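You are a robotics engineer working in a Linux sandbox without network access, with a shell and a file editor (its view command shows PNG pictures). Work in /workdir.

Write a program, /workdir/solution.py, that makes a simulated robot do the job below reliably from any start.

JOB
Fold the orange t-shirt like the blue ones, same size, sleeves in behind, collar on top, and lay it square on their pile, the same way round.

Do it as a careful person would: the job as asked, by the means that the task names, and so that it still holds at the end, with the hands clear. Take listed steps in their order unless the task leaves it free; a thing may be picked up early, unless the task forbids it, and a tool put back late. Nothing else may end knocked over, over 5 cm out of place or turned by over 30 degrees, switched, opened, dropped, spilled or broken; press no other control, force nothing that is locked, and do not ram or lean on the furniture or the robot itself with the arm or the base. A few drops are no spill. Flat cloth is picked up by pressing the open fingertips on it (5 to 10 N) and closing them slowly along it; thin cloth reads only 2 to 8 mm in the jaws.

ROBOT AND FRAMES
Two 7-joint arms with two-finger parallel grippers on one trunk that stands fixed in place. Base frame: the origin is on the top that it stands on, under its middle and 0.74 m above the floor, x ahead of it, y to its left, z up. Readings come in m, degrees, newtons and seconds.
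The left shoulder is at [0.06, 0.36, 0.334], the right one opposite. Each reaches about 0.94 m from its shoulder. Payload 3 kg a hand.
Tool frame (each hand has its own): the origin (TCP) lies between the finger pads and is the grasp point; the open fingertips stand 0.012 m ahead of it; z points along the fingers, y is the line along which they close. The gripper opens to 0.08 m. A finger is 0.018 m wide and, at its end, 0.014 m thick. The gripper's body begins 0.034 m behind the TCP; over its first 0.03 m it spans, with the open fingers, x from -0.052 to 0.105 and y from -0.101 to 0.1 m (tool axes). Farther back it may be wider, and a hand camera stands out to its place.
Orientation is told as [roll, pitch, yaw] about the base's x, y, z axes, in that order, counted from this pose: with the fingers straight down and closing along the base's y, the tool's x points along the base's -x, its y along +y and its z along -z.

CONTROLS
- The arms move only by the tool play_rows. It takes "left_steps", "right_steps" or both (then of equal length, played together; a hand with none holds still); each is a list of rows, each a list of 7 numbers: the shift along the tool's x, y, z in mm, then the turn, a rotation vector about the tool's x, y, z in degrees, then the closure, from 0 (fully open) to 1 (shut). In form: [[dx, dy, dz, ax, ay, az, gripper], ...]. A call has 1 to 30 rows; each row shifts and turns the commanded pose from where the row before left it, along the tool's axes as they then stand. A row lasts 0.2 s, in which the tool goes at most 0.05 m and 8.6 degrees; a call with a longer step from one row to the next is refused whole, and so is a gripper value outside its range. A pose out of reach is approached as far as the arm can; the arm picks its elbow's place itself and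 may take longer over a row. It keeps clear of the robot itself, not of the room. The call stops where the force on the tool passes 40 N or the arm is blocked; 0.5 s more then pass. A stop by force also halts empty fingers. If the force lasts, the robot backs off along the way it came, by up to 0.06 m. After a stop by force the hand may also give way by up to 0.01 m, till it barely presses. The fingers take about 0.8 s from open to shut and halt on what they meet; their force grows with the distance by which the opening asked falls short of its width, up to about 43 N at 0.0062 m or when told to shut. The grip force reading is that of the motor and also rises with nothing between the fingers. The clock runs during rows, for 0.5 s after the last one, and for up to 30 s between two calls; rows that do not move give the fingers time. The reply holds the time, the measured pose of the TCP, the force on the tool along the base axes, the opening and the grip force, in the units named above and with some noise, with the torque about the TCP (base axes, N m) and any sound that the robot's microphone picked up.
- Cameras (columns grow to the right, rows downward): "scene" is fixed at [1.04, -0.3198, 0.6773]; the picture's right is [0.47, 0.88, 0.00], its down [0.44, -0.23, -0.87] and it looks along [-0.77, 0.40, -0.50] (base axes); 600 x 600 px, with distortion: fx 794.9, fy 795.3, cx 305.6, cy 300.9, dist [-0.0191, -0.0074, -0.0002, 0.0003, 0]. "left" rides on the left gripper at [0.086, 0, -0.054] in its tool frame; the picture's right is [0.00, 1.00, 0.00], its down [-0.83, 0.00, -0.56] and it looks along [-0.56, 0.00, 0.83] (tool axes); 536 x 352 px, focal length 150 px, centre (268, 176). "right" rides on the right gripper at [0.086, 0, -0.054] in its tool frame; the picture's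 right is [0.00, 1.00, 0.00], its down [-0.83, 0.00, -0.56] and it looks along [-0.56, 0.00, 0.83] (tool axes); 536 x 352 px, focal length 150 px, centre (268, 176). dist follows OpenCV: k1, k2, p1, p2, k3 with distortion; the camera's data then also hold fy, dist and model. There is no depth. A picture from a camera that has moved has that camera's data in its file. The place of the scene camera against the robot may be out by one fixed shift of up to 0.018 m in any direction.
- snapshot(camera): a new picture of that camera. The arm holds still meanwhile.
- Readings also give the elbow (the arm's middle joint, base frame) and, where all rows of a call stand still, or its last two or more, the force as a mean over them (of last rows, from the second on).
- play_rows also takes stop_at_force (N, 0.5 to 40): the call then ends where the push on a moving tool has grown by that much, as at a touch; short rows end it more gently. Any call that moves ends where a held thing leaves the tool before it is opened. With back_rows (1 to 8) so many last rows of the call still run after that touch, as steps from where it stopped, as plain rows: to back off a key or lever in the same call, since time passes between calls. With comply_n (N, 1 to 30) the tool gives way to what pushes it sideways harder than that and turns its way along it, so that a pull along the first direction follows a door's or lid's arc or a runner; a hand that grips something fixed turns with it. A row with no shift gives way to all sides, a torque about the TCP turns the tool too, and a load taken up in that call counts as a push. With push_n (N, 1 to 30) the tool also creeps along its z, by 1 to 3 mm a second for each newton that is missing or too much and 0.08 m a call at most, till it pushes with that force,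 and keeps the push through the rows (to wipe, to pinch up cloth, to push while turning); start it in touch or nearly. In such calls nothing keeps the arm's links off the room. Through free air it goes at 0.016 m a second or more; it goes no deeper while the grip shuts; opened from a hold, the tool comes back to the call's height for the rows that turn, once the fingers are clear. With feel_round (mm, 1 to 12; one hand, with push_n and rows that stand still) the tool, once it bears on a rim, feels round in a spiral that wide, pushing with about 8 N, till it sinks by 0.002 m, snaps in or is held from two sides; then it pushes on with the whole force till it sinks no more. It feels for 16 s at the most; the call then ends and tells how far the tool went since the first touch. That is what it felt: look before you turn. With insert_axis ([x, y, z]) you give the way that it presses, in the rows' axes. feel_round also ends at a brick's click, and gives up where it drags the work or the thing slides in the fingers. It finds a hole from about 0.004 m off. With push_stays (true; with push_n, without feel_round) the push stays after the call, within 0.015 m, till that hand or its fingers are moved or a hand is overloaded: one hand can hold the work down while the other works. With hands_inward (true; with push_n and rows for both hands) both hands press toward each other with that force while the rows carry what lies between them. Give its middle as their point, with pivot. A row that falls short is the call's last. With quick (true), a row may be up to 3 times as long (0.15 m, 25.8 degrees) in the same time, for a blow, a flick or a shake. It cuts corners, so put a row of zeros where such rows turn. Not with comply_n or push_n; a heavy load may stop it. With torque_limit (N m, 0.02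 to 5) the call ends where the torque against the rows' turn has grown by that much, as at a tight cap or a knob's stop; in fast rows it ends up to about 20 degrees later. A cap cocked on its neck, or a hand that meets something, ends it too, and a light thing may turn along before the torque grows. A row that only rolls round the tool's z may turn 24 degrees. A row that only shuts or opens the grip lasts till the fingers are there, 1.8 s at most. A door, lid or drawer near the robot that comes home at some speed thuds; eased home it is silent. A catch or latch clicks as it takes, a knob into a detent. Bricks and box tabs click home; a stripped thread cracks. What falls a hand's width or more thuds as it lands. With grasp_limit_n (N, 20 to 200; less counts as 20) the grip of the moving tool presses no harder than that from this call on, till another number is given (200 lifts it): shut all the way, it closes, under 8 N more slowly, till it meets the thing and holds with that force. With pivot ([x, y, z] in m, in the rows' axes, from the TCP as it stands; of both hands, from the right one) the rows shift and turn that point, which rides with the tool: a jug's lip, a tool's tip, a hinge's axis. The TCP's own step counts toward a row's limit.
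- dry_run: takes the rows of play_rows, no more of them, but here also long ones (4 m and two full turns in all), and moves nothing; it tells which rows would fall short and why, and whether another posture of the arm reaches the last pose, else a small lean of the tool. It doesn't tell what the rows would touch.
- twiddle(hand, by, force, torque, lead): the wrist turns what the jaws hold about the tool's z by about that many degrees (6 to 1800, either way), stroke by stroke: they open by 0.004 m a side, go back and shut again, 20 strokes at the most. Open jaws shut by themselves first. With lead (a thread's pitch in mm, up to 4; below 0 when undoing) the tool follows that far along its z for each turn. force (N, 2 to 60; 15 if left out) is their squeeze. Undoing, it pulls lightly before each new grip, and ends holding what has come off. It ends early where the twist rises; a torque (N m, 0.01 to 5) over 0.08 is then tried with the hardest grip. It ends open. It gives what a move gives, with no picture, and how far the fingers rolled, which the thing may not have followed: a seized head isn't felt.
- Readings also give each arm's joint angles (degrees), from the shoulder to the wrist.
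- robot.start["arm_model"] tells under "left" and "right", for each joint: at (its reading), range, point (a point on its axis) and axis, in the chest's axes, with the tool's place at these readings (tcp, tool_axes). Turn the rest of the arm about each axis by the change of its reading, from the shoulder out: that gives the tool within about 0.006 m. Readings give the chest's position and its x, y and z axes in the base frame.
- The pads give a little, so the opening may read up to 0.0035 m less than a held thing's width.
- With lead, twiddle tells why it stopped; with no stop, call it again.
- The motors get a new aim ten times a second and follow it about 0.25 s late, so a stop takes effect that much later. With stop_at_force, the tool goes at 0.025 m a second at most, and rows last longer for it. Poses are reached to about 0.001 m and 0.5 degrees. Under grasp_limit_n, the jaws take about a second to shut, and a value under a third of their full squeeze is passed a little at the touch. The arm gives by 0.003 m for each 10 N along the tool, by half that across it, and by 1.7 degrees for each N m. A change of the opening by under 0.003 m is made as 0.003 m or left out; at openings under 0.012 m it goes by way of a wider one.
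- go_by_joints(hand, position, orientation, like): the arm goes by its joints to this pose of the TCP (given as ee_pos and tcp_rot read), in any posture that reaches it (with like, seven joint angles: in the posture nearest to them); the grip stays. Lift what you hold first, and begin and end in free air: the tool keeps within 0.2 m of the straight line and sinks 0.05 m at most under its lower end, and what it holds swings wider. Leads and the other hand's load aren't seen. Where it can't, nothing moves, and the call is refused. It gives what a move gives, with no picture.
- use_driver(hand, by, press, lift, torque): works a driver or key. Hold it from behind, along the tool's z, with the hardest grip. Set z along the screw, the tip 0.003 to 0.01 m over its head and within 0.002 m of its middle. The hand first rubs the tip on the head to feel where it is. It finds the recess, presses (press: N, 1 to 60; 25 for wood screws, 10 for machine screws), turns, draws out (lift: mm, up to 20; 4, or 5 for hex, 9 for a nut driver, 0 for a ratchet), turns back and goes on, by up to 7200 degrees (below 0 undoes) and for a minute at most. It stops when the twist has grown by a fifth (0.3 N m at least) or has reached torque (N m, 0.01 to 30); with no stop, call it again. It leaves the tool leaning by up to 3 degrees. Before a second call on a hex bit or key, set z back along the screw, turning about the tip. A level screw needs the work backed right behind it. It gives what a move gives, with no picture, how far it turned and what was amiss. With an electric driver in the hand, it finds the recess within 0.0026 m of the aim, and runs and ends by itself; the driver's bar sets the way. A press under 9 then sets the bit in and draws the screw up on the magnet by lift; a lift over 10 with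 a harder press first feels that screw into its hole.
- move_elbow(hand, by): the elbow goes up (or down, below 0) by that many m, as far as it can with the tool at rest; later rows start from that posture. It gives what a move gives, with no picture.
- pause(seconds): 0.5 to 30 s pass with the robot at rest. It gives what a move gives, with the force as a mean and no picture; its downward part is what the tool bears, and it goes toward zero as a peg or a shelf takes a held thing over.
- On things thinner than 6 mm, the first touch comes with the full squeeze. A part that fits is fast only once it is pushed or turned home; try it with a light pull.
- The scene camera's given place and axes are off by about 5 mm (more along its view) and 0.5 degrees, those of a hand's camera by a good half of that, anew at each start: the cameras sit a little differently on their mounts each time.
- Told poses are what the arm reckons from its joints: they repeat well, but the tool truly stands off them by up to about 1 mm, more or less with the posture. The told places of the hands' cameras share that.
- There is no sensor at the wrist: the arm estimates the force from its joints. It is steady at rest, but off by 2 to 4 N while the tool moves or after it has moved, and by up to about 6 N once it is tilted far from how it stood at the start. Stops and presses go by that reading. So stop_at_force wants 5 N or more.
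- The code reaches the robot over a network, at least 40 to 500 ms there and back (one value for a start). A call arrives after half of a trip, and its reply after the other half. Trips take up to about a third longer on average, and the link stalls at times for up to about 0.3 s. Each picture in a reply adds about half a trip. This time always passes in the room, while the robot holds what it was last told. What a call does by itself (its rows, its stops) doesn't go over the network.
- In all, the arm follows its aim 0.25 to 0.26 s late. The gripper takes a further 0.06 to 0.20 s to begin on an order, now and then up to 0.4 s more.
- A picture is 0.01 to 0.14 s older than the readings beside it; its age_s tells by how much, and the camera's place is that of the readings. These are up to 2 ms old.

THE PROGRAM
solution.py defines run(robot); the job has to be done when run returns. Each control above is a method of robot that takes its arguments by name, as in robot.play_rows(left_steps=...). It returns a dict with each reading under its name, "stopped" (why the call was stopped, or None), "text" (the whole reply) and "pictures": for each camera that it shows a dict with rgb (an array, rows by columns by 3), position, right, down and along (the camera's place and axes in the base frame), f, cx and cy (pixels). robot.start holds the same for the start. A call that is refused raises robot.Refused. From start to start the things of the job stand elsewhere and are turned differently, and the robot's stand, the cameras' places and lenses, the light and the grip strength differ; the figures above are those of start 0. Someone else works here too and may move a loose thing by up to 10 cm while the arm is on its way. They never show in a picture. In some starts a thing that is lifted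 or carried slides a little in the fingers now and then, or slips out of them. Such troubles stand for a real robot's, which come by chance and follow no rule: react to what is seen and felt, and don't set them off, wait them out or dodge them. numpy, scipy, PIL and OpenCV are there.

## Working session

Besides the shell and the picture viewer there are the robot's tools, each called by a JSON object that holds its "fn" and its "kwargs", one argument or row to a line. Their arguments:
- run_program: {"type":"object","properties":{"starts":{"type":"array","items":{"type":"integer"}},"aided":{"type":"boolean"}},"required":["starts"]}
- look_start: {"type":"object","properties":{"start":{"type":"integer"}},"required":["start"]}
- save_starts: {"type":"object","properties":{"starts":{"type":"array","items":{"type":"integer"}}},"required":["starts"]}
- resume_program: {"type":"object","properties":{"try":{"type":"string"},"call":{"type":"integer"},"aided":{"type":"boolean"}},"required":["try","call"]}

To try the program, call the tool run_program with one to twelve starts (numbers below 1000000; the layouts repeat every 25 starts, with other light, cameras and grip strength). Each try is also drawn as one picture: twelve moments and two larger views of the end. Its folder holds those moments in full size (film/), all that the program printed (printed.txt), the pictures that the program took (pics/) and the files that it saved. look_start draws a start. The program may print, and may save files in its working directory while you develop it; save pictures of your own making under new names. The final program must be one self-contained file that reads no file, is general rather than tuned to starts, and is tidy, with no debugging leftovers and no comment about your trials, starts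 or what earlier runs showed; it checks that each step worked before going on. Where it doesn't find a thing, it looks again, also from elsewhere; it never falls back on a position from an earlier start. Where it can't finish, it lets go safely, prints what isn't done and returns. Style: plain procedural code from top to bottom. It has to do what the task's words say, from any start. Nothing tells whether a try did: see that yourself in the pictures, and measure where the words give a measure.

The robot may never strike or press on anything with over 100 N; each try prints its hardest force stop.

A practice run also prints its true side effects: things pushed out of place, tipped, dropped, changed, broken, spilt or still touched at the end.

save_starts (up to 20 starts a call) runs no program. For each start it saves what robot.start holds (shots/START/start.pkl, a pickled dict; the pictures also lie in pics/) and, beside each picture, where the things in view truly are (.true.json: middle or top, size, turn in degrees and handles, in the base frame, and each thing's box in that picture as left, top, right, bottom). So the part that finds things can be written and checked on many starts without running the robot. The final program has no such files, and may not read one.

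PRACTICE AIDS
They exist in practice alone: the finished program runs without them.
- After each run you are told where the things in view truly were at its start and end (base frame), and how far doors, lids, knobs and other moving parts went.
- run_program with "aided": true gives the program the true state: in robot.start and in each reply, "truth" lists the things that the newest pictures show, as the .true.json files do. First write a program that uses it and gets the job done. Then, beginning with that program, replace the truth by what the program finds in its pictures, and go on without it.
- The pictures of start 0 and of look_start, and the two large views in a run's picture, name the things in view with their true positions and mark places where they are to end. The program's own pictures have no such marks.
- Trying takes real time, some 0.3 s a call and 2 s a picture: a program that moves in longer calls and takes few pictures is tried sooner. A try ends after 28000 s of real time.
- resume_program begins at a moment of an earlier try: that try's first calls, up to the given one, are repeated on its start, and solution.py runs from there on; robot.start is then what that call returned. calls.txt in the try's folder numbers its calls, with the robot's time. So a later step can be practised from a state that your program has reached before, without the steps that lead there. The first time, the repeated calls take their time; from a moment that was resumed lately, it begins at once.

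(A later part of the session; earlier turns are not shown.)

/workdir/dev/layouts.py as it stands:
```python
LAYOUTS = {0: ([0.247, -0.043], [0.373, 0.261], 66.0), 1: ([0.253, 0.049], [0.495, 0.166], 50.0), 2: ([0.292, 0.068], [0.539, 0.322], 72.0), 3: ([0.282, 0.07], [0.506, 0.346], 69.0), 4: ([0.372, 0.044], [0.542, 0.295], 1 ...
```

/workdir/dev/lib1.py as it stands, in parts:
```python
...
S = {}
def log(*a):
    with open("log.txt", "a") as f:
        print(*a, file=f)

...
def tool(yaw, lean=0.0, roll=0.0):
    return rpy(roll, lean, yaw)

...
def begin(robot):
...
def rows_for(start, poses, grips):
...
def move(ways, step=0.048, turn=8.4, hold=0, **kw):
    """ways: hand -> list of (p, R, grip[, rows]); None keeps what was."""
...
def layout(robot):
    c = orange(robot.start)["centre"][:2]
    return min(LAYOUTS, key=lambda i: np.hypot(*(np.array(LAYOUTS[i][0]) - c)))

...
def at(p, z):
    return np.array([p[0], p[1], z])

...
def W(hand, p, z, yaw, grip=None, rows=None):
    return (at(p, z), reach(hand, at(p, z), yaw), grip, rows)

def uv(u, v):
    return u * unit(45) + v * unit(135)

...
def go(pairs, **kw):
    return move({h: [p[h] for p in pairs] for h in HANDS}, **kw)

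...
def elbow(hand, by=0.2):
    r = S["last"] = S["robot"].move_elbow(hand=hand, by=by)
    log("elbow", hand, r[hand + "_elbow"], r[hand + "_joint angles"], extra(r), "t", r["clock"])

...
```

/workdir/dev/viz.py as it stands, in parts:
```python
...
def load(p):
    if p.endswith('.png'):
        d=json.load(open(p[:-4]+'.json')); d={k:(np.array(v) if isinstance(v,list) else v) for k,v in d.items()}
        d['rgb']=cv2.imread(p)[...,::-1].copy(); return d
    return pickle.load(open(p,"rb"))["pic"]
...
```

View /workdir/my/a.png

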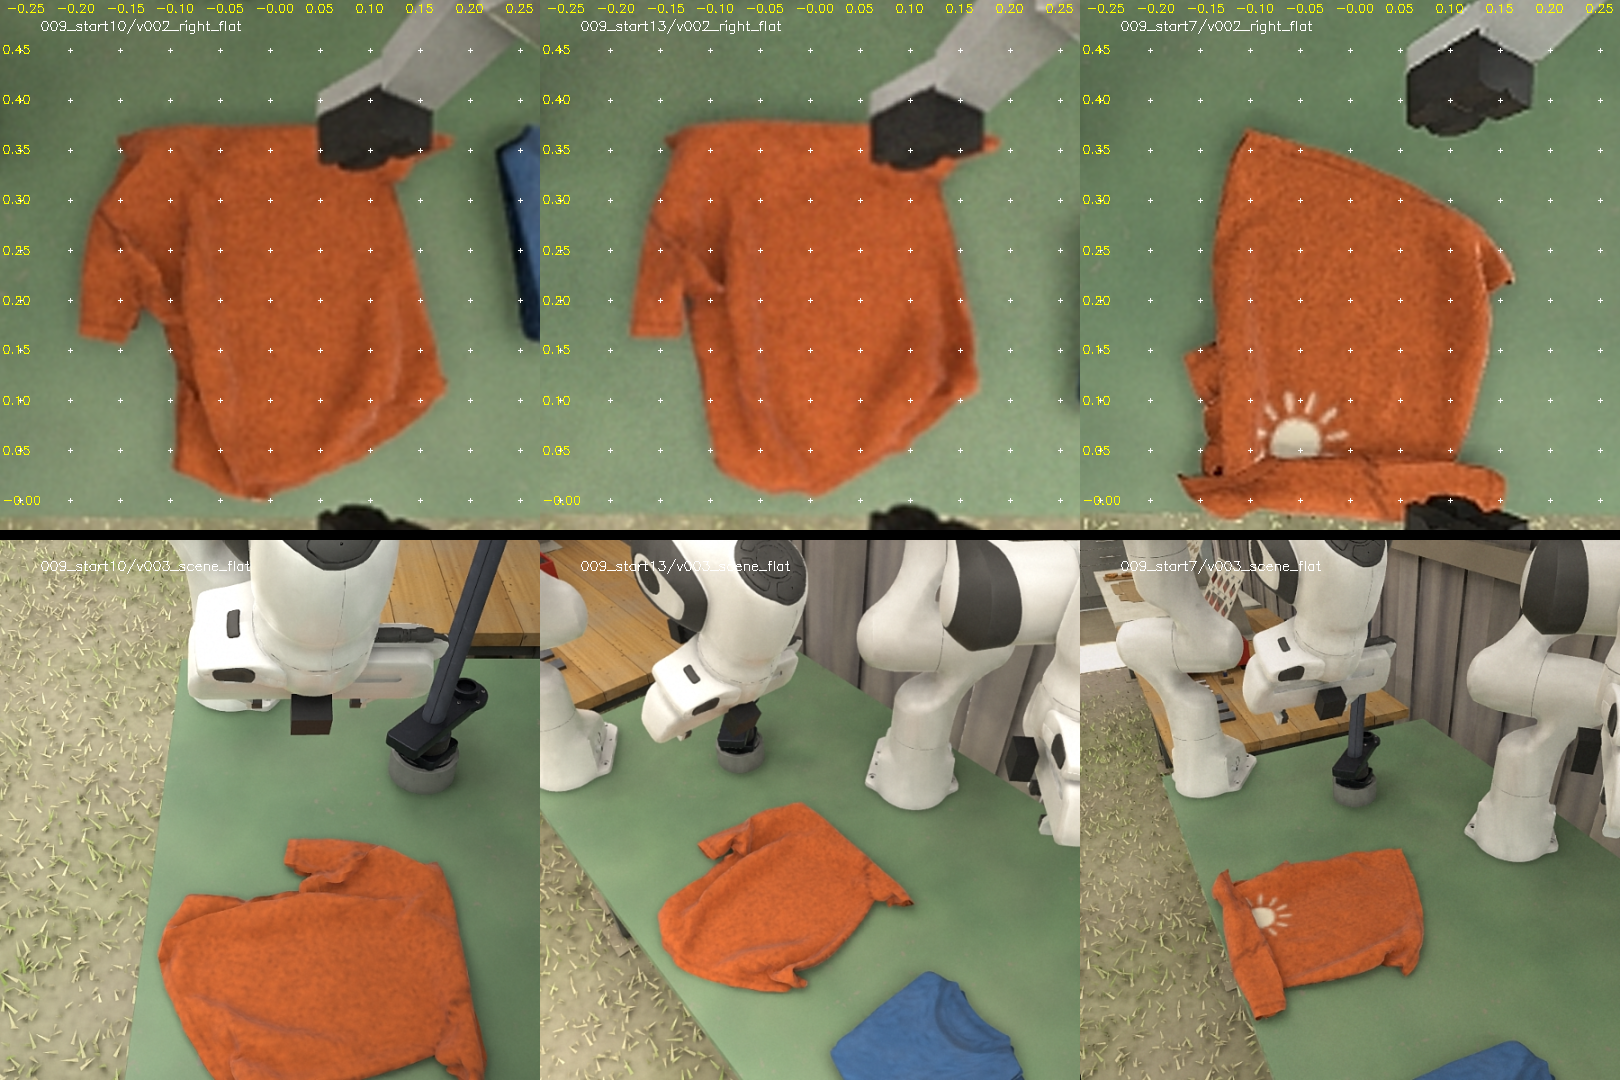

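```bash
cd /workdir; cat dev/e20.py; cat dev/e10.py; cat runs/027_start7/log.txt | cut -c1-260 | head -40; cut -c1-420 runs/011_start7/log.txt | head; python3 -c "
import pickle
d=pickle.load(open('shots/0/start.pkl','rb'))
print(d['arm_model']['left']['range'],d['arm_model']['right']['range'], d.keys())"
```

```text
def dry(ways):
    args = {h + "_steps": rows_for(S["cmd"][h], [e[:2] for e in w], [0.5] * len(w)) for h, w in ways.items()}
    return S["robot"].dry_run(**args)

def run(robot):
    begin(robot)
    move({"right": [W("right", uv(0.2, -0.36), 0.2, 135)], "left": [W("left", uv(0.25, -0.15), 0.2, -45)]})
    r = dry({"left": [W("left", uv(0.2, -0.1), 0.015, -45)]})
    log({k: v for k, v in r.items() if k != "truth"})
    r = dry({"left": [W("left", uv(0.05, -0.05), 0.015, -45)]})
    log({k: v for k, v in r.items() if k != "truth"})
    for name, yaw, lean, roll in (("cam+v", -45, 0, 0), ("cam+v lean15", -45, 15, 0), ("cam+u", -135, 0, 0), ("cam+u lean-15", -135, -15, 0), ("cam60", -90, 0, 0), ("cam60 -15", -90, -15, 0), ("cam-u 25", 45, 25, 0)):
        out = []
        for v in (-0.12, -0.06, 0.0):
            lo, hi = -0.05, 0.2
            for k in range(5):
                u = (lo + hi) / 2
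                t = dry({"left": [(at(uv(u + 0.06, v - 0.03), 0.12), tool(yaw, lean, roll)), (at(uv(u, v), 0.015), tool(yaw, lean, roll))]})["text"]
                if "every row is in reach" in t:
                    hi = u
                else:
                    lo, why = u, t
            out.append(round(hi, 3))
        log(name, out, why[-150:].replace("\n", " "))
def run(robot):
    begin(robot)
    rng = np.random.default_rng(layout(robot))
    rec = []
    def keep(kind):
        r = S["last"]
        rec.append((kind, {k: v for k, v in r.items() if k not in ("pictures", "truth")}, dict(S["cmd"])))
    keep("start")
    move({"right": [W("right", [0.35, -0.55], 0.35, 0)]}); keep("move")
    for k in range(22):
        r_, az, z, yaw = rng.uniform(0.38, 0.65), rng.uniform(-55, 10), rng.uniform(0.13, 0.42), rng.uniform(-150, -30)
        tgt = W("left", SHOULDER["left"][:2] + r_ * unit(az), z, yaw)
        a = S["cmd"]["left"]
        for t in (1 / 3, 2 / 3, 1):
            move({"left": [between(a, tgt, t)]}); keep("move")
            e = S["last"]["left_elbow"]
            if e[1] - e[0] > 0.45 or (t == 1 and k % 7 == 6):
                t0 = S["last"]["clock"]
                S["last"] = robot.move_elbow(hand="left", by=0.2); keep("elbow")
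                log("ELBOW", e, S["last"]["left_elbow"], S["last"]["left_joint angles"], extra(S["last"]), S["last"]["clock"] - t0)
        if k == 10:
            S["last"] = robot.pause(seconds=2); keep("pause")
            move({"left": [(None, None, None, 10)]}); keep("still")
    t0 = S["last"]["clock"]
    S["last"] = robot.go_by_joints(hand="left", position=[0.5, 0.36, 0.3], orientation=[0, 0, -90], like=[0, -15, 0, 135, 0, 60, -90]); keep("joints")
    log("JOINTS", S["last"]["left_joint angles"], extra(S["last"]), S["last"]["clock"] - t0)
    pickle.dump((robot.start["arm_model"], rec), open("rec.pkl", "wb"))
move ('r', [0.3957, -0.1128, 0.2009], [0.1, 0.0, 135.1], [0.2, 1.3, -3.2], 0.0801) ('l', [0.2819, 0.0707, 0.2002], [0.1, 0.1, -44.9], [1.1, 1.2, 0.2], 0.0801) elb 0.34 [[27, -10, 9, 152, 2, 38, -101], [26, -21, 29, 161, 16, 39, -4]] [] t 4.2 real 2.7
{'stopped': None, 'text': 'every row is in reach', 'every row is in reach': '', 'pictures': {}}
{'stopped': None, 'text': "left hand would fall short: row 1 (row 1: the arm would meet the robot's body; short by 0.035 m and 0.0 degrees; no clear posture reaches the last pose from here)", 'left hand would fall short': "row 1 (row 1: the arm would meet the 
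cam+v [0.044, 0.091, 0.2] short: row 1, 2 (row 1: joint 4 at its end (1 is at the shoulder); short by 0.018 m and 0.0 degrees; another posture of the arm reaches the last pose)
cam+v lean15 [0.138, 0.067, 0.145] 5 m and 0.0 degrees; no clear posture reaches the last pose from here; it does with the tool turned by [-10.0, 10.0, 4.0] degrees about the base axes)
cam+u [0.044, 0.067, 0.2] short: row 1, 2 (row 1: joint 4 at its end (1 is at the shoulder); short by 0.015 m and 8.0 degrees; another posture of the arm reaches the last pose)
cam+u lean-15 [0.036, 0.067, 0.075] 17 m and 0.0 degrees; no clear posture reaches the last pose from here; it does with the tool turned by [-15.0, 0.0, 3.0] degrees about the base axes)
cam60 [-0.042, 0.114, 0.2] short: row 1, 2 (row 1: joint 4 at its end (1 is at the shoulder); short by 0.018 m and 6.0 degrees; another posture of the arm reaches the last pose)
cam60 -15 [0.091, 0.106, 0.2] hort: row 1, 2 (row 1: joint 4 at its end (1 is at the shoulder); short by 0.054 m and 18.0 degrees; another posture of the arm reaches the last pose)
cam-u 25 [0.036, 0.059, 0.2]  short: row 1, 2 (row 1: joint 4 at its end (1 is at the shoulder); short by 0.01 m and 6.0 degrees; another posture of the arm reaches the last pose)
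move ('l', [0.3031, 0.4303, 0.4349], [-11.3, -20.1, -132.9], [1.5, -0.6, -0.5], 0.0042) ('r', [0.1062, 0.2343, 0.4357], [0.0, 0.1, 45.0], [2.3, 0.0, -1.7], 0.0051) elb 0.56 [] t 36.0 real 10.9
move ('l', [0.6085, 0.1257, 0.0207], [0.0, 0.0, -134.8], [-0.9, 0.1, -0.6], 0.0045) ('r', [0.4085, -0.071, 0.0204], [0.1, 0.1, 45.0], [1.4, 0.4, -0.2], 0.0051) elb -0.06 [] t 40.5 real 19.1
move ('l', [0.608, 0.1259, 0.0206], [0.0, -0.1, -134.9], [-0.2, -1.0, -0.8], 0.0504) ('r', [0.4084, -0.0711, 0.0203], [0.0, 0.1, 45.0], [1.6, 0.2, -0.8], 0.0498) elb -0.06 [] t 42.0 real 6.3
move ('l', [0.4811, 0.4797, 0.3001], [-0.1, -0.1, -89.8], [0.4, -1.8, 0.7], 0.0504) ('r', [0.3458, 0.1334, 0.3598], [0.0, 20.1, 44.8], [0.0, 0.3, -2.5], 0.0798) elb 0.40 [] t 45.9 real 5.8
TRUTH flat {'top_z': 0.038, 'own_corners': [[0.65, 0.101, 0.019], [0.422, -0.095, 0.018], [0.148, 0.092, 0.003], [0.446, 0.316, 0.001]], 'lies_open': 0.85, 'neck': [0.254, 0.312, 0.002]}
[[-164.0, 164.0], [-99.0, 99.0], [-164.0, 164.0], [6.0, 174.0], [-164.0, 164.0], [-33.0, 179.0], [-209.0, 119.0]] [[-164.0, 164.0], [-99.0, 99.0], [-164.0, 164.0], [6.0, 174.0], [-164.0, 164.0], [-33.0, 179.0], [-209.0, 119.0]] dict_keys(['stopped', 'text', 'clock', 'left_ee_pos', 'left_tcp_rot', 'left_wrist_force', 'left_torque', 'left_opening', 'left_finger_force', 'left_joint angles', 'left_elbow', 'right_ee_pos', 'right_tcp_rot', 'right_wrist_force', 'right_torque', 'right_opening', 'right_finger_force', 'right_joint angles', 'right_elbow', 'chest position', 'chest axes', 'pictures', 'arm_model'])
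```

```bash
cd /workdir/dev; cat > e22.py <<'EOF'
def dry(ways):
    args = {h + "_steps": rows_for(S["cmd"][h], [e[:2] for e in w], [0.5] * len(w)) for h, w in ways.items()}
    return S["robot"].dry_run(**args)["text"]

def run(robot):
    begin(robot)
    i = layout(robot)
    if i == 7:
        move({"right": [W("right", uv(0.25, -0.2), 0.3, 45)], "left": [W("left", [0.55, 0.6], 0.35, -90)]})
        for z in (0.435, 0.2, 0.015):
            for name, yaw, lean, roll in (("45", 45, 0, 0), ("45 l20", 45, 20, 0), ("45 l35", 45, 35, 0), ("45 l20 r20", 45, 20, 20), ("45 l20 r-20", 45, 20, -20), ("135", 135, 0, 0), ("200 l-20", 200, -20, 0)):
                out = []
                for v in (-0.06, 0.0, 0.06):
                    lo, hi = 0.0, 0.32
                    for k in range(5):
                        u = (lo + hi) / 2
                        t = dry({"right": [(at(uv(u + 0.03, v - 0.12), max(z, 0.1)), tool(yaw, lean, roll)), (at(uv(u, v), z), tool(yaw, lean, roll))]})
                        if "every row is in reach" in t:
                            hi = u
                        else:
                            lo, why = u, t
                    out.append(round(hi, 3))
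                log(z, name, out, why[35:110].replace("\n", " "))
    else:
        lr, ll, rl = {13: (0, 0, 0), 10: (25, 0, 0), 15: (25, -20, -20), 17: (25, -20, 20), 14: (35, -25, 0)}[i]
        for uc in (0.33, 0.30, 0.27, 0.24):
            RL, RR = tool(-135, ll, rl), tool(45, lr)
            P = lambda v, z: {"left": (at(uv(uc + 0.139, v), z), RL), "right": (at(uv(uc - 0.139, v), z), RR)}
            go([P(-0.2, 0.3)])
            elbow("left")
            for v in (-0.1, -0.02, 0.03, 0.08):
                log("uc", uc, "v", v)
                if not go([P(v, 0.435)]) or S["last"]["left_elbow"][1] - S["last"]["left_elbow"][0] > 0.54:
                    break
EOF
cat layouts.py lib1.py e22.py > ../solution.py
```

```text
(no output)
```

{"fn": "run_program", "kwargs": {
  "starts": [7,13,10,15,17,14],
  "aided": true
}}

```text
start 7: the program ran to its end; ended at 65 s after 316 calls; force stops 0; side effects: none; picture: runs/029_start7/film.png
truly, at the start (base frame, m): orange t-shirt middle [0.428, 0.144, 0.026], its own corners (two of the hem, then the upper outer ends) [[0.416, 0.159, 0.001], [0.417, 0.092, 0.001], [0.417, 0.05, 0.005], [0.408, 0.241, 0.001]], the middle of its top edge [0.371, 0.045, 0.001], 24% lying open; folded blue t-shirt middle [0.665, 0.395, 0.031], turned 38.0 degrees; folded blue t-shirt middle [0.669, 0.412, 0.01], turned 35.0 degrees
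truly, at the end (base frame, m): orange t-shirt middle [0.428, 0.144, 0.026], its own corners (two of the hem, then the upper outer ends) [[0.416, 0.159, 0.001], [0.417, 0.092, 0.001], [0.417, 0.05, 0.005], [0.408, 0.241, 0.001]], the middle of its top edge [0.371, 0.045, 0.001], 24% lying open; folded blue t-shirt middle [0.665, 0.395, 0.031], turned 38.0 degrees; folded blue t-shirt middle [0.669, 0.412, 0.01], turned 35.0 degrees

start 13: the program ran to its end; ended at 25 s after 16 calls; force stops 0; side effects: none; picture: runs/029_start13/film.png
truly, at the start (base frame, m): orange t-shirt middle [0.424, 0.089, 0.026], its own corners (two of the hem, then the upper outer ends) [[0.419, 0.107, 0.001], [0.391, 0.047, 0.001], [0.373, 0.008, 0.005], [0.448, 0.184, 0.001]], the middle of its top edge [0.329, 0.024, 0.001], 24% lying open; folded blue t-shirt middle [0.619, 0.354, 0.031], turned 40.0 degrees; folded blue t-shirt middle [0.622, 0.37, 0.01], turned 37.0 degrees
truly, at the end (base frame, m): orange t-shirt middle [0.424, 0.089, 0.026], its own corners (two of the hem, then the upper outer ends) [[0.419, 0.107, 0.001], [0.391, 0.047, 0.001], [0.373, 0.008, 0.005], [0.448, 0.184, 0.001]], the middle of its top edge [0.329, 0.024, 0.001], 24% lying open

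start 10: the program ran to its end; ended at 31 s after 16 calls; force stops 0; side effects: pressed on fence east with the arm or base; picture: runs/029_start10/film.png
truly, at the start (base frame, m): orange t-shirt middle [0.379, 0.113, 0.026], its own corners (two of the hem, then the upper outer ends) [[0.368, 0.128, 0.001], [0.366, 0.061, 0.001], [0.365, 0.019, 0.005], [0.362, 0.21, 0.001]], the middle of its top edge [0.319, 0.015, 0.001], 24% lying open; folded blue t-shirt middle [0.531, 0.388, 0.031], turned 56.0 degrees; folded blue t-shirt middle [0.521, 0.397, 0.01], turned 53.0 degrees
truly, at the end (base frame, m): orange t-shirt middle [0.379, 0.113, 0.026], its own corners (two of the hem, then the upper outer ends) [[0.368, 0.128, 0.001], [0.366, 0.061, 0.001], [0.365, 0.019, 0.005], [0.362, 0.21, 0.001]], the middle of its top edge [0.319, 0.015, 0.001], 24% lying open

start 15: the program ran to its end; ended at 37 s after 23 calls; force stops 0; side effects: none; picture: runs/029_start15/film.png
truly, at the start (base frame, m): orange t-shirt middle [0.331, 0.115, 0.026], its own corners (two of the hem, then the upper outer ends) [[0.323, 0.132, 0.001], [0.309, 0.067, 0.001], [0.301, 0.025, 0.005], [0.332, 0.214, 0.001]], the middle of its top edge [0.255, 0.03, 0.001], 24% lying open; folded blue t-shirt middle [0.529, 0.412, 0.031], turned 72.0 degrees; folded blue t-shirt middle [0.524, 0.425, 0.01], turned 69.0 degrees
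truly, at the end (base frame, m): orange t-shirt middle [0.331, 0.115, 0.026], its own corners (two of the hem, then the upper outer ends) [[0.323, 0.132, 0.001], [0.309, 0.067, 0.001], [0.301, 0.025, 0.005], [0.332, 0.214, 0.001]], the middle of its top edge [0.255, 0.03, 0.001], 24% lying open

start 17: the program ran to its end; ended at 26 s after 15 calls; force stops 0; side effects: pressed on fence east with the arm or base; picture: runs/029_start17/film.png
truly, at the start (base frame, m): orange t-shirt middle [0.31, 0.085, 0.026], its own corners (two of the hem, then the upper outer ends) [[0.305, 0.104, 0.001], [0.279, 0.042, 0.001], [0.264, 0.003, 0.005], [0.329, 0.182, 0.001]], the middle of its top edge [0.219, 0.016, 0.001], 24% lying open; folded blue t-shirt middle [0.537, 0.408, 0.031], turned 16.0 degrees; folded blue t-shirt middle [0.54, 0.415, 0.01], turned 13.0 degrees
truly, at the end (base frame, m): orange t-shirt middle [0.31, 0.085, 0.026], its own corners (two of the hem, then the upper outer ends) [[0.305, 0.104, 0.001], [0.279, 0.042, 0.001], [0.264, 0.003, 0.005], [0.329, 0.182, 0.001]], the middle of its top edge [0.219, 0.016, 0.001], 24% lying open

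start 14: the program ran to its end; ended at 31 s after 19 calls; force stops 0; side effects: none; picture: runs/029_start14/film.png
truly, at the start (base frame, m): orange t-shirt middle [0.375, 0.05, 0.026], its own corners (two of the hem, then the upper outer ends) [[0.369, 0.068, 0.001], [0.346, 0.005, 0.001], [0.332, -0.034, 0.005], [0.389, 0.148, 0.001]], the middle of its top edge [0.287, -0.023, 0.001], 24% lying open; folded blue t-shirt middle [0.59, 0.297, 0.031], turned 45.0 degrees; folded blue t-shirt middle [0.589, 0.311, 0.01], turned 43.0 degrees
truly, at the end (base frame, m): orange t-shirt middle [0.375, 0.05, 0.026], its own corners (two of the hem, then the upper outer ends) [[0.369, 0.068, 0.001], [0.346, 0.005, 0.001], [0.332, -0.034, 0.005], [0.389, 0.148, 0.001]], the middle of its top edge [0.287, -0.023, 0.001], 24% lying open
```

```bash
cd /workdir; grep -v "^move" runs/029_start7/log.txt | cut -c1-110; for s in 13 10 15 17 14; do echo "== $s"; python3 - <<EOF
import re
L=open('runs/029_start$s/log.txt').read().split('\n')
for i,l in enumerate(L):
    if l.startswith('uc') and i+1<len(L):
        n=L[i+1]; print(l, n[n.find('elb'):n.find(' t ')][:230])
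EOF
done
```

```text
0.435 45 [0.01, 0.01, 0.07] (row 2: the arm would meet the robot's body; short by 0.019 m and 0.0 degre
0.435 45 l20 [0.01, 0.01, 0.03] (row 2: the arm would meet the robot's body; short by 0.019 m and 0.0 degre
0.435 45 l35 [0.01, 0.01, 0.32] (row 2: the arm is stretched; short by 0.041 m and 0.0 degrees; no clear po
0.435 45 l20 r20 [0.01, 0.01, 0.03] (row 2: the arm would meet the robot's body; short by 0.004 m and 0.0 degr
0.435 45 l20 r-20 [0.01, 0.01, 0.32]  2 (row 1: the arm would meet the other arm; short by 0.009 m and 1.0 deg
0.435 135 [0.01, 0.01, 0.07] (row 2: the arm would meet the robot's body; short by 0.009 m and 0.0 degre
0.435 200 l-20 [0.01, 0.01, 0.01] (row 2: the arm would meet the robot's body; short by 0.009 m and 0.0 degre
0.2 45 [0.02, 0.1, 0.14] (row 2: the arm would meet the robot's body; short by 0.037 m and 0.0 degre
0.2 45 l20 [0.01, 0.06, 0.31] (row 2: the arm would meet the other arm; short by 0.01 m and 0.0 degrees; 
0.2 45 l35 [0.01, 0.02, 0.27] (row 2: the arm would meet the other arm; short by 0.021 m and 0.0 degrees;
0.2 45 l20 r20 [0.01, 0.01, 0.28] (row 2: the arm would meet the other arm; short by 0.012 m and 0.0 degrees;
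0.2 45 l20 r-20 [0.02, 0.32, 0.32] (row 2: the arm would meet the other arm; short by 0.072 m and 0.0 degrees;
0.2 135 [0.01, 0.1, 0.32] (row 2: the arm would meet the other arm; short by 0.017 m and 0.0 degrees;
0.2 200 l-20 [0.01, 0.03, 0.28] (row 2: the arm would meet the other arm; short by 0.006 m and 0.0 degrees;
0.015 45 [0.07, 0.15, 0.14] (row 2: the arm would meet the robot's body; short by 0.008 m and 0.0 degre
0.015 45 l20 [0.06, 0.11, 0.09] (row 2: the arm would meet the robot's body; short by 0.054 m and 0.0 degre
0.015 45 l35 [0.06, 0.07, 0.32] (row 2: the arm would meet the robot's body; short by 0.056 m and 0.0 degre
0.015 45 l20 r20 [0.06, 0.11, 0.1] (row 2: the arm would meet the robot's body; short by 0.032 m and 0.0 degre
0.015 45 l20 r-20 [0.09, 0.11, 0.32] (row 2: the arm would meet the other arm; short by 0.093 m and 0.0 degree
0.015 135 [0.09, 0.15, 0.13] (row 2: the arm would meet the robot's body; short by 0.073 m and 0.0 degre
0.015 200 l-20 [0.04, 0.08, 0.32] (row 2: the arm would meet the robot's body; short by 0.027 m and 0.0 degre
== 13
uc 0.33 v -0.1 elb 0.46 [[20, -37, -3, 138, -2, 79, -117], [42, -23, 25, 125, 10, 76, 18]] []
uc 0.33 v -0.02 elb 0.54 [[16, -50, -5, 146, -4, 84, -122], [43, -16, 32, 118, 9, 76, 28]] []
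uc 0.3 v -0.1 elb 0.48 [[21, -40, 0, 140, 0, 80, -114], [44, -28, 24, 129, 11, 77, 18]] []
uc 0.3 v -0.02 elb 0.56 [[18, -54, -3, 148, -3, 86, -118], [45, -21, 32, 122, 11, 77, 27]] []
uc 0.27 v -0.1 elb 0.49 [[22, -42, 2, 141, 2, 80, -111], [45, -33, 24, 132, 13, 79, 18]] []
uc 0.27 v -0.02 elb 0.58 [[21, -56, -1, 149, -1, 87, -115], [45, -26, 32, 126, 14, 78, 27]] []
uc 0.24 v -0.1 elb 0.51 [[24, -44, 4, 142, 3, 81, -108], [46, -38, 24, 136, 15, 80, 18]] []
uc 0.24 v -0.02 elb 0.60 [[24, -59, 1, 150, 1, 88, -111], [46, -31, 33, 129, 16, 79, 26]] []
== 10
uc 0.33 v -0.1 elb 0.51 [[47, -41, -23, 138, -15, 81, -104], [45, -5, 21, 107, 10, 102, 20]] []
uc 0.33 v -0.02 elb 0.61 [[42, -55, -22, 145, -18, 88, -106], [49, 2, 26, 100, 11, 101, 30]] []
uc 0.3 v -0.1 elb 0.52 [[49, -43, -21, 140, -14, 82, -100], [44, -11, 22, 112, 12, 101, 20]] []
uc 0.3 v -0.02 elb 0.62 [[44, -57, -20, 147, -16, 89, -102], [47, -4, 28, 105, 14, 100, 29]] ['the left forearm leant on something, up to 110 N', 'hardest press of base, trunk or arm so far: 110 N', 'stops so far: 1', 'stopped in row 2 (left han
uc 0.27 v -0.1 elb 0.53 [[50, -45, -18, 141, -13, 82, -96], [43, -16, 23, 117, 14, 101, 19]] ['hardest press of base, trunk or arm so far: 110 N', 'stops so far: 1']
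uc 0.27 v -0.02 elb 0.61 [[47, -56, -17, 147, -14, 88, -97], [46, -10, 29, 111, 16, 100, 28]] ['the left forearm leant on something, up to 114 N', 'hardest press of base, trunk or arm so far: 113 N', 'stops so far: 2', 'stopped in row 2 (left han
uc 0.24 v -0.1 elb 0.54 [[52, -46, -16, 142, -12, 82, -92], [43, -22, 24, 122, 16, 102, 18]] ['hardest press of base, trunk or arm so far: 113 N', 'stops so far: 2']
uc 0.24 v -0.02 elb 0.61 [[50, -57, -14, 148, -12, 88, -93], [45, -15, 30, 116, 19, 100, 27]] ['the left forearm leant on something, up to 162 N', 'hardest press of base, trunk or arm so far: 161 N', 'stops so far: 3', 'stopped in row 2 (left han
== 15
uc 0.33 v -0.1 elb 0.32 [[12, -18, 0, 121, 6, 105, -126], [42, -6, 24, 107, 11, 101, 20]] []
uc 0.33 v -0.02 elb 0.40 [[10, -30, -3, 130, 2, 107, -130], [46, 1, 28, 100, 12, 100, 29]] []
uc 0.33 v 0.03 elb 0.46 [[15, -37, -10, 135, -3, 109, -131], [49, 7, 31, 94, 11, 100, 36]] []
uc 0.33 v 0.08 elb 0.53 [[19, -45, -16, 139, -8, 113, -130], [53, 13, 33, 87, 9, 100, 42]] []
uc 0.3 v -0.1 elb 0.35 [[27, -21, -10, 123, 5, 105, -119], [41, -11, 25, 112, 13, 101, 19]] []
uc 0.3 v -0.02 elb 0.45 [[25, -34, -12, 133, 1, 107, -122], [44, -4, 30, 106, 14, 100, 29]] []
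uc 0.3 v 0.03 elb 0.50 [[23, -41, -13, 138, -2, 110, -124], [47, 2, 34, 100, 13, 99, 36]] []
uc 0.3 v 0.08 elb 0.55 [[21, -49, -15, 142, -6, 114, -126], [50, 8, 36, 94, 12, 98, 42]] []
uc 0.27 v -0.1 elb 0.37 [[30, -23, -8, 125, 6, 104, -116], [43, -16, 23, 117, 14, 101, 19]] []
uc 0.27 v -0.02 elb 0.47 [[27, -37, -10, 135, 3, 108, -118], [46, -9, 29, 110, 16, 100, 29]] []
uc 0.27 v 0.03 elb 0.53 [[25, -45, -12, 140, 0, 111, -120], [48, -4, 33, 105, 16, 98, 35]] []
uc 0.27 v 0.08 elb 0.58 [[24, -53, -14, 144, -3, 115, -121], [51, 3, 36, 99, 14, 97, 42]] []
uc 0.24 v -0.1 elb 0.39 [[32, -25, -7, 127, 8, 104, -112], [42, -21, 24, 122, 16, 102, 18]] []
uc 0.24 v -0.02 elb 0.49 [[30, -39, -9, 137, 5, 108, -114], [45, -15, 31, 115, 19, 100, 28]] []
uc 0.24 v 0.03 elb 0.55 [[28, -48, -10, 142, 3, 111, -115], [46, -9, 35, 110, 19, 98, 34]] []
== 17
uc 0.33 v -0.1 elb 0.49 [[15, -41, -10, 144, 22, 73, -130], [44, -6, 22, 107, 10, 102, 20]] []
uc 0.33 v -0.02 elb 0.55 [[10, -52, -14, 150, 17, 81, -133], [48, 1, 27, 100, 12, 101, 30]] []
uc 0.3 v -0.1 elb 0.51 [[16, -45, -8, 147, 23, 72, -127], [43, -11, 23, 112, 12, 101, 19]] []
uc 0.3 v -0.02 elb 0.58 [[12, -58, -12, 153, 18, 81, -129], [46, -4, 28, 105, 14, 100, 29]] []
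uc 0.27 v -0.1 elb 0.53 [[18, -48, -5, 150, 24, 72, -124], [45, -16, 21, 117, 14, 101, 19]] []
uc 0.27 v -0.02 elb 0.58 [[12, -59, -7, 155, 22, 80, -127], [48, -10, 26, 112, 16, 100, 28]] ['the left forearm leant on something, up to 165 N', 'hardest press of base, trunk or arm so far: 163 N', 'stops so far: 1', 'stopped in row 2 (left hand
uc 0.24 v -0.1 elb 0.54 [[17, -52, -1, 152, 27, 73, -122], [45, -21, 22, 122, 16, 102, 19]] ['hardest press of base, trunk or arm so far: 163 N', 'stops so far: 1']
== 14
uc 0.33 v -0.1 elb 0.41 [[21, -28, -13, 131, 14, 92, -126], [38, 2, 27, 100, 12, 111, 22]] []
uc 0.33 v -0.02 elb 0.49 [[17, -40, -16, 138, 10, 96, -129], [43, 9, 32, 93, 13, 110, 32]] []
uc 0.33 v 0.03 elb 0.53 [[14, -46, -18, 141, 6, 100, -131], [47, 14, 34, 87, 13, 109, 38]] []
uc 0.33 v 0.08 elb 0.56 [[12, -53, -21, 144, 2, 105, -134], [52, 21, 35, 80, 12, 109, 44]] []
uc 0.3 v -0.1 elb 0.44 [[24, -32, -13, 133, 15, 91, -122], [37, -4, 28, 106, 14, 110, 21]] []
uc 0.3 v -0.02 elb 0.52 [[20, -44, -15, 141, 10, 96, -125], [42, 3, 33, 99, 16, 109, 31]] []
uc 0.3 v 0.03 elb 0.56 [[17, -51, -17, 144, 7, 101, -127], [45, 9, 36, 94, 16, 107, 38]] []
uc 0.27 v -0.1 elb 0.46 [[26, -35, -11, 136, 16, 90, -119], [36, -10, 28, 112, 16, 110, 19]] []
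uc 0.27 v -0.02 elb 0.54 [[22, -48, -13, 144, 12, 96, -121], [40, -3, 34, 105, 18, 108, 30]] []
uc 0.24 v -0.1 elb 0.48 [[28, -37, -9, 138, 18, 89, -116], [39, -15, 26, 117, 18, 110, 19]] []
uc 0.24 v -0.02 elb 0.57 [[23, -51, -11, 146, 14, 96, -117], [42, -8, 32, 110, 21, 108, 29]] []
```

```bash
cd /workdir; for s in 2 10 13; do echo == $s; python3 - <<EOF
import re,ast
for l in open('runs/008_start$s/log.txt'):
    if l.startswith('move'):
        m=re.findall(r"\('([lr])', (\[.*?\]), (\[.*?\]), (\[.*?\]), ([\d.\-]+)\)",l)
        print([(a,eval(b),eval(d),e) for a,b,c,d,e in m], l[l.rfind(') ')+2:][:110].strip())
EOF
done | cut -c1-250 | head -42
```

```text
== 2
[('l', [0.3016, 0.173, 0.0153], [-1.0, 0.4, -1.2], '0.0592'), ('r', [0.2108, -0.0352, 0.0158], [-1.8, -0.7, -0.6], '0.0592')] [] t 4.6 real 9.0
[('l', [0.3013, 0.1728, 0.0154], [-0.2, 0.6, -1.3], '0.0053'), ('r', [0.2108, -0.0351, 0.0159], [-1.7, -0.7, -0.3], '0.0042')] [] t 12.1 real 57.5
[('l', [0.33, 0.1601, 0.45], [-1.2, 0.1, -2.2], '0.0053'), ('r', [0.3301, -0.0605, 0.4501], [-0.2, 1.5, 0.8], '0.0038')] [] t 15.1 real 27.0
[('l', [0.3299, 0.1695, 0.4499], [0.8, -0.5, -2.1], '0.0053'), ('r', [0.3297, -0.07, 0.4503], [-1.1, 0.4, -0.4], '0.0038')] [] t 16.5 real 9.4
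[('l', [0.3297, 0.1769, 0.4501], [0.1, 0.5, -1.6], '0.0053'), ('r', [0.3297, -0.0772, 0.4498], [-0.8, 1.1, -1.0], '0.0038')] [] t 17.7 real 8.2
[('l', [0.3295, 0.1841, 0.4508], [0.5, -0.2, -2.7], '0.0053'), ('r', [0.3298, -0.0843, 0.4502], [-1.6, 1.9, -0.5], '0.0038')] [] t 18.9 real 7.8
[('l', [0.3302, 0.1908, 0.4506], [1.0, -2.6, -0.9], '0.0053'), ('r', [0.3297, -0.0909, 0.4506], [-2.0, 1.3, -1.0], '0.0038')] [] t 20.2 real 7.7
[('l', [0.33, 0.1976, 0.4501], [1.4, -3.9, -0.9], '0.0053'), ('r', [0.3295, -0.0982, 0.4505], [-3.1, 3.4, -0.7], '0.0038')] [] t 21.4 real 8.9
[('l', [0.3297, 0.2046, 0.4504], [1.2, -6.0, 0.1], '0.0053'), ('r', [0.3296, -0.1047, 0.4501], [-1.2, 4.8, 0.5], '0.0038')] [] t 22.6 real 9.9
[('l', [0.2644, 0.1996, 0.1284], [1.3, -3.0, -3.2], '0.0053'), ('r', [0.2413, -0.1008, 0.1065], [-1.6, 3.9, 1.7], '0.0038')] ['left hand out of reach, approached as far as the arm can: row 18 (row 18: joint 4 at its end (1 is at the sh
[('l', [0.2637, 0.2, 0.1282], [1.5, -0.3, -2.7], '0.0483'), ('r', [0.2172, -0.1083, 0.1098], [-0.4, 0.3, 1.0], '0.0479')] ['left hand out of reach, approached as far as the arm can: row 4 (row 4: joint 4 at its end (1 is at the shou
== 10
[('l', [0.3582, 0.2164, 0.0168], [0.4, -0.1, 1.6], '0.0588'), ('r', [0.3319, -0.0088, 0.0167], [-0.8, 0.3, -0.6], '0.0599')] [] t 4.2 real 7.3
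[('l', [0.3582, 0.2164, 0.0169], [0.6, -0.2, 1.7], '0.0052'), ('r', [0.3319, -0.0087, 0.0167], [-0.6, 0.5, -0.2], '0.0041')] [] t 11.5 real 54.5
[('l', [0.3302, 0.1606, 0.4496], [1.7, 0.9, -0.8], '0.0052'), ('r', [0.3294, -0.0607, 0.4503], [-0.3, 1.1, -1.5], '0.0041')] [] t 14.3 real 25.1
[('l', [0.3298, 0.1696, 0.4502], [1.2, -0.1, -0.8], '0.0052'), ('r', [0.3302, -0.07, 0.45], [0.9, 1.2, -0.6], '0.0041')] [] t 15.6 real 10.1
[('l', [0.33, 0.177, 0.4497], [1.6, -0.5, -0.1], '0.0052'), ('r', [0.33, -0.0773, 0.4505], [1.7, -0.6, -0.9], '0.0041')] [] t 16.7 real 8.0
[('l', [0.3299, 0.1841, 0.4505], [0.5, -1.3, -0.6], '0.0052'), ('r', [0.33, -0.0847, 0.4501], [0.3, 2.2, -0.6], '0.0041')] [] t 17.9 real 8.0
[('l', [0.3302, 0.1905, 0.4498], [1.5, -2.2, -0.1], '0.0052'), ('r', [0.3296, -0.0909, 0.4498], [1.1, 3.6, -2.5], '0.0041')] [] t 19.0 real 7.5
[('l', [0.3297, 0.1976, 0.4498], [1.7, -1.9, -0.2], '0.0052'), ('r', [0.3295, -0.0979, 0.4502], [-0.2, 3.6, -1.9], '0.0041')] [] t 20.1 real 7.5
[('l', [0.33, 0.2044, 0.4503], [1.9, -4.9, -1.0], '0.0052'), ('r', [0.3294, -0.1039, 0.4497], [1.6, 5.9, -1.6], '0.0041')] [] t 21.3 real 8.9
[('l', [0.2647, 0.2, 0.1276], [0.2, -2.4, 1.0], '0.0052'), ('r', [0.2419, -0.1007, 0.1054], [0.5, 4.3, -1.9], '0.0041')] ['left hand out of reach, approached as far as the arm can: row 18 (row 18: joint 4 at its end (1 is at the sh
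[('l', [0.2632, 0.2005, 0.1276], [1.1, 0.5, 0.9], '0.0481'), ('r', [0.2174, -0.1083, 0.1102], [0.9, 2.9, -1.7], '0.0481')] ['left hand out of reach, approached as far as the arm can: row 4 (row 4: joint 4 at its end (1 is at the shou
== 13
[('l', [0.447, 0.1907, 0.0138], [0.7, -1.6, 1.2], '0.0601'), ('r', [0.3313, -0.0038, 0.0137], [-1.0, -0.5, 0.6], '0.0601')] [] t 4.8 real 9.3
[('l', [0.4469, 0.1907, 0.0139], [0.7, -1.6, 1.1], '0.0047'), ('r', [0.3314, -0.0037, 0.0138], [-0.9, -0.7, 0.7], '0.004')] [] t 13.3 real 61.9
[('l', [0.3293, 0.1602, 0.4506], [0.8, -1.7, -1.8], '0.0047'), ('r', [0.33, -0.0599, 0.4503], [-0.9, -0.7, 0.0], '0.004')] [] t 16.6 real 28.5
[('l', [0.3304, 0.17, 0.4505], [0.8, -2.8, -1.7], '0.0047'), ('r', [0.3301, -0.0701, 0.4504], [-1.1, 0.1, -0.3], '0.004')] [] t 18.1 real 8.9
[('l', [0.3298, 0.1767, 0.4502], [0.5, -3.2, -0.8], '0.0047'), ('r', [0.3305, -0.0764, 0.4503], [-1.4, -0.3, -0.5], '0.004')] [] t 19.6 real 8.0
[('l', [0.3303, 0.1842, 0.4504], [0.8, -2.2, -0.8], '0.0047'), ('r', [0.3302, -0.0842, 0.4502], [0.5, 0.0, 0.4], '0.004')] [] t 20.9 real 8.0
[('l', [0.3298, 0.1905, 0.4502], [0.6, -3.1, -1.2], '0.0047'), ('r', [0.3307, -0.0907, 0.4504], [-0.3, 0.5, -0.7], '0.004')] [] t 22.1 real 8.1
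[('l', [0.3303, 0.1973, 0.4503], [0.3, -4.4, -1.3], '0.0047'), ('r', [0.3305, -0.0975, 0.4503], [-0.9, 2.0, 0.6], '0.004')] [] t 23.4 real 8.8
[('l', [0.3298, 0.2041, 0.4501], [-0.1, -6.5, -1.2], '0.0047'), ('r', [0.3297, -0.1043, 0.4506], [0.4, 4.0, 0.3], '0.004')] [] t 24.7 real 7.9
[('l', [0.2318, 0.2004, 0.4323], [0.3, -3.1, -1.0], '0.0047'), ('r', [0.2298, -0.1017, 0.4326], [-0.5, 2.9, 0.3], '0.004')] ['the left forearm leant on something, up to 125 N', 'hardest press of base, trunk or arm so far: 119 N', 'sto
[('l', [0.3002, 0.4502, 0.3502], [0.9, -2.8, -0.5], '0.0475'), ('r', [0.3001, 0.0502, 0.3988], [-0.7, -0.9, -1.0], '0.0799')] ['hardest press of base, trunk or arm so far: 119 N', 'stops so far: 1'] t 33.2 real 21.0
```

```bash
mkdir -p /workdir/src && cd /workdir/src && cat > p0_head.py <<'EOF'
"""Spread the orange t-shirt, fold it like the blue ones and lay it on their pile.

Lengths are in metres, angles in degrees. A heading is a direction on the table, counted from the
base's x axis. A place on the shirt is (a, b): a from the hem toward the collar, b to the right.
"""
import itertools
import pickle  # DEBUG

import cv2
import numpy as np
from scipy import ndimage, optimize
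from scipy.spatial.transform import Rotation

HANDS = ("left", "right")
SHOULDER = {"left": np.array([0.06, 0.36, 0.334]), "right": np.array([0.06, -0.36, 0.334])}
DOWN = np.diag([-1.0, 1.0, -1.0])
TOUCH = 0.0135          # height of the TCP when the fingertips bear on thin cloth on the table
PILE_TOP = 0.042

# The flat shirt: half its outline without the sleeve, and the sleeve.
HALF_WIDTH, LENGTH = 0.158, 0.43
BODY = np.array([(0, 0), (0, HALF_WIDTH), (0.25, HALF_WIDTH), (0.39, 0.13), (LENGTH, 0.047), (0.415, 0)])
SLEEVE = np.array([(0.25, HALF_WIDTH), (0.245, 0.185), (0.315, 0.243), (0.39, 0.13)])

# Pictures are redrawn as maps of the table with square cells.
CELL = 0.002
CORNER = np.array([-0.1, -0.4])
GRID = np.stack(np.meshgrid(np.arange(-0.1, 0.95, CELL), np.arange(-0.4, 0.75, CELL), indexing="ij"), -1)

world = {}              # the robot, its last reply, the commanded poses, the table and the pile


def log(*words):  # DEBUG
    with open("log.txt", "a") as f:  # DEBUG
        print(*[np.round(w, 3).tolist() if isinstance(w, (np.ndarray, float)) else w for w in words], file=f)  # DEBUG
# DEBUG
# DEBUG
# ---------------------------------------------------------------- plane geometry

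def unit(angle):
    return np.array([np.cos(np.radians(angle)), np.sin(np.radians(angle))])


def heading(vector):
    return float(np.degrees(np.arctan2(vector[1], vector[0])))


def wrap(angle, near=0.0):
    return (angle - near + 180) % 360 - 180 + near


def place(frame, ab):
    """Base coordinates of points (a, b) in a frame (x, y, heading)."""
    ab = np.asarray(ab, float)
    return np.asarray(frame[:2]) + ab[..., :1] * unit(frame[2]) + ab[..., 1:] * unit(frame[2] - 90)


def local(frame, xy):
    """The reverse of place."""
    d = np.asarray(xy, float) - frame[:2]
    return np.stack([d @ unit(frame[2]), d @ unit(frame[2] - 90)], -1)


def along_path(points, spacing=0.005):
    points = np.asarray(points, float)
    run = np.r_[0, np.cumsum(np.linalg.norm(np.diff(points, axis=0), axis=1))]
    steps = np.arange(0, run[-1], spacing)
    return np.stack([np.interp(steps, run, points[:, k]) for k in (0, 1)], -1)


def mirrored(half):
    return np.vstack([half, half[::-1] * [1, -1]])


EOF
cat > p1_see.py <<'EOF'
# ---------------------------------------------------------------- pictures as maps

def sample(image, xy):
    cells = (np.asarray(xy, float) - CORNER) / CELL
    return ndimage.map_coordinates(image.astype(np.float32), np.moveaxis(cells, -1, 0), order=1, mode="nearest")


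def depth_in(mask):
    """Distance to the mask's border: positive inside it, negative outside."""
    inside, outside = (cv2.distanceTransform(m.astype(np.uint8), cv2.DIST_L2, 5) for m in (mask, ~mask))
    return CELL * np.where(mask, inside - 0.5, 0.5 - outside)


def outline(mask):
    contours = cv2.findContours(mask.astype(np.uint8), cv2.RETR_EXTERNAL, cv2.CHAIN_APPROX_NONE)[0]
    return CORNER + CELL * max(contours, key=cv2.contourArea)[:, 0, ::-1]


def area(mask):
    return mask.sum() * CELL ** 2


def largest(mask):
    labels, count = ndimage.label(ndimage.binary_opening(mask, iterations=1))
    if not count:
        return np.zeros_like(mask)
    return ndimage.binary_fill_holes(labels == 1 + np.argmax(np.bincount(labels.ravel())[1:]))


def redraw(picture, height):
    """A hand camera's picture as a map of a surface at this height, and where that map is good."""
    rays = np.dstack([GRID, np.broadcast_to(height, GRID.shape[:2])]) - picture["position"]
    ahead = np.maximum(rays @ picture["along"], 1e-3)
    column = picture["cx"] + picture["f"] * (rays @ picture["right"]) / ahead
    row = picture["cy"] + picture["f"] * (rays @ picture["down"]) / ahead
    rgb = cv2.remap(np.float32(picture["rgb"]), np.float32(column), np.float32(row), cv2.INTER_LINEAR)
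    above_fingers = picture["cy"] + 0.28 * picture["f"]
    seen = (row > 1) & (row < above_fingers) & (column > 1) & (column < picture["rgb"].shape[1] - 2)
    return cv2.GaussianBlur(rgb, (0, 0), 0.7), seen


def excess(rgb, first, second):
    return (rgb[..., first] - rgb[..., second]) / (rgb[..., first] + rgb[..., second] + 1)


def is_orange(rgb):
    return (excess(rgb, 0, 1) > 0.14) & (excess(rgb, 0, 2) > 0.3)


def is_blue(rgb):
    return (excess(rgb, 2, 0) > 0.16) & (excess(rgb, 2, 1) > 0.04)


def box(mask, near):
    """The frame at the middle of the mask's rectangle, headed nearest to near; its length and width."""
    middle, sides, turn = cv2.minAreaRect(np.float32(outline(mask) * 1000))
    quarters = round((near - turn) / 90)
    length, width = np.roll(sides, quarters) / 1000 + CELL
    return np.array([middle[0] / 1000, middle[1] / 1000, turn + 90 * quarters]), length, width


# ---------------------------------------------------------------- finding things

def find_table(picture):
    """The frame on the table's front edge that is nearest to the robot, headed across the table."""
    rgb, seen = redraw(picture, 0.0)
    grey = rgb.sum(-1)
    grain = cv2.GaussianBlur(np.abs(grey - cv2.GaussianBlur(grey, (0, 0), 4)), (0, 0), 2) / (grey + 1)
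    green = excess(rgb, 1, 0)
    ground = seen & ~ndimage.binary_dilation(is_orange(rgb) | is_blue(rgb), iterations=10)
    along, across = np.arange(-0.3, 0.6, 0.01), np.arange(0.004, 0.03, 0.004)

    def contrast(edge):
        frame = np.r_[edge[0] * unit(edge[1]), edge[1] + 180]
        inner, outer = (place(frame, np.stack(np.meshgrid(side * across, along), -1)) for side in (1, -1))
        good = (sample(ground, inner) > 0.9) & (sample(ground, outer) > 0.9)
        step = sample(green, inner) - sample(green, outer) + sample(grain, outer) - sample(grain, inner)
        return np.sum(np.clip(step, -0.08, 0.08) * good) / good.size

    rough = max(itertools.product(np.arange(0.25, 0.55, 0.02), range(-70, -19, 5)), key=contrast)
    fine = max(itertools.product(rough[0] + np.arange(-0.02, 0.021, 0.003), rough[1] + np.arange(-4, 4.1)), key=contrast)
    if contrast(fine) < 0.015:
        return None
    return np.r_[fine[0] * unit(fine[1]), fine[1] + 180]


def find_pile(picture):
    """The pile's frame, headed toward its collar, with its length and width; None if not seen whole."""
    rgb, seen = redraw(picture, PILE_TOP - 0.004)
    mask = largest(is_blue(rgb) & seen)
    if area(mask) < 0.02 or (ndimage.binary_dilation(mask, iterations=2) & ~seen).any():
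        return None
    frame, length, width = box(mask, 0)
    if width > length:
        frame, length, width = box(mask, frame[2] + 90)
    rim = local(frame, outline(mask))
    shade = np.log(rgb.sum(-1) + 1)
    lines = np.abs(cv2.GaussianBlur(shade, (0, 0), 1) - cv2.GaussianBlur(shade, (0, 0), 3))
    inner = (depth_in(mask) > 0.016)
    ab = local(frame, GRID)
    signs = []
    for end in (1, -1):
        reach = [(end * rim[np.abs(np.abs(rim[:, 1]) - b) < 0.008, 0]).max() for b in (0, width / 4)]
        collar = inner & (end * ab[..., 0] > length / 2 - 0.075) & (np.abs(ab[..., 1]) < width / 3)
        signs.append((reach[1] - reach[0]) / 0.006 + np.log(lines[collar].mean()) / 0.4)
        log("pile end", reach[1] - reach[0], lines[collar].mean() * 100)  # DEBUG
    if signs[1] > signs[0]:
        frame[2] += 180
    return {"frame": frame, "length": length, "width": width}


EOF
cat > t_see.py <<'EOF'
import glob,time,sys
exec(open('p0_head.py').read()+open('p1_see.py').read())
msgs=[]
def log(*w): msgs.append([round(float(x),3) for x in w[1:]])
for d in sorted(glob.glob('../runs/028_*')):
    R=pickle.load(open(d+'/v001_right_a.pkl','rb')); L=pickle.load(open(d+'/v002_left_a.pkl','rb'))
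    t=time.time(); T=find_table(R['pic']); t=time.time()-t
    tr=[x for x in (L['truth']['things'] if isinstance(L['truth'],dict) else L['truth']) if 'blue' in x['name']][0]
    print(d[-7:], 'edge %.3f %.0f'%(np.hypot(*T[:2]),T[2]),'%.1fs'%t)
    for P in (R,L):
        msgs.clear(); p=find_pile(P['pic'])
        if p is None: print('   none'); continue
        f=np.r_[tr['centre'][:2],tr['yaw']+90]
        print('   ',np.round(local(f,p['frame'][:2]),3),'%.1f'%wrap(p['frame'][2]-f[2]),'%.3f %.3f'%(p['length'],p['width']),msgs)
EOF
python3 t_see.py
```

```text
_start0 edge 0.394 135 0.2s
   none
    [-0.006  0.011] 0.6 0.213 0.195 [[-0.001, 0.835], [0.01, 2.086]]
_start1 edge 0.388 134 0.2s
   none
   none
start10 edge 0.388 134 0.2s
   none
    [-0.001 -0.001] -1.2 0.218 0.184 [[-0.001, 0.807], [0.009, 2.392]]
start12 edge 0.394 135 0.2s
   none
    [0.    0.001] -2.0 0.216 0.187 [[0.008, 2.493], [0.0, 1.095]]
start15 edge 0.388 135 0.2s
   none
    [-0.001  0.001] -0.0 0.217 0.182 [[-0.002, 0.826], [0.008, 2.34]]
start16 edge 0.388 135 0.2s
   none
    [ 0.004 -0.   ] -2.3 0.217 0.188 [[-0.0, 0.844], [0.007, 2.016]]
start17 edge 0.385 135 0.2s
   none
    [-0.002  0.001] 0.3 0.216 0.181 [[0.009, 2.174], [-0.001, 0.814]]
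start18 edge 0.391 135 0.2s
   none
    [0.004 0.007] -1.7 0.215 0.193 [[0.006, 2.106], [0.0, 0.807]]
start22 edge 0.388 135 0.2s
   none
    [-0.001  0.012] -0.8 0.213 0.197 [[-0.001, 0.873], [0.007, 2.065]]
_start4 edge 0.388 135 0.2s
   none
    [0.002 0.   ] -1.4 0.220 0.183 [[0.009, 2.297], [0.0, 0.748]]
_start7 edge 0.388 135 0.2s
   none
    [ 0.004 -0.002] 0.7 0.221 0.178 [[0.011, 2.337], [-0.001, 0.913]]
_start8 edge 0.391 135 0.2s
   none
    [-0.     0.009] -0.4 0.216 0.200 [[0.006, 1.989], [-0.001, 0.824]]
```

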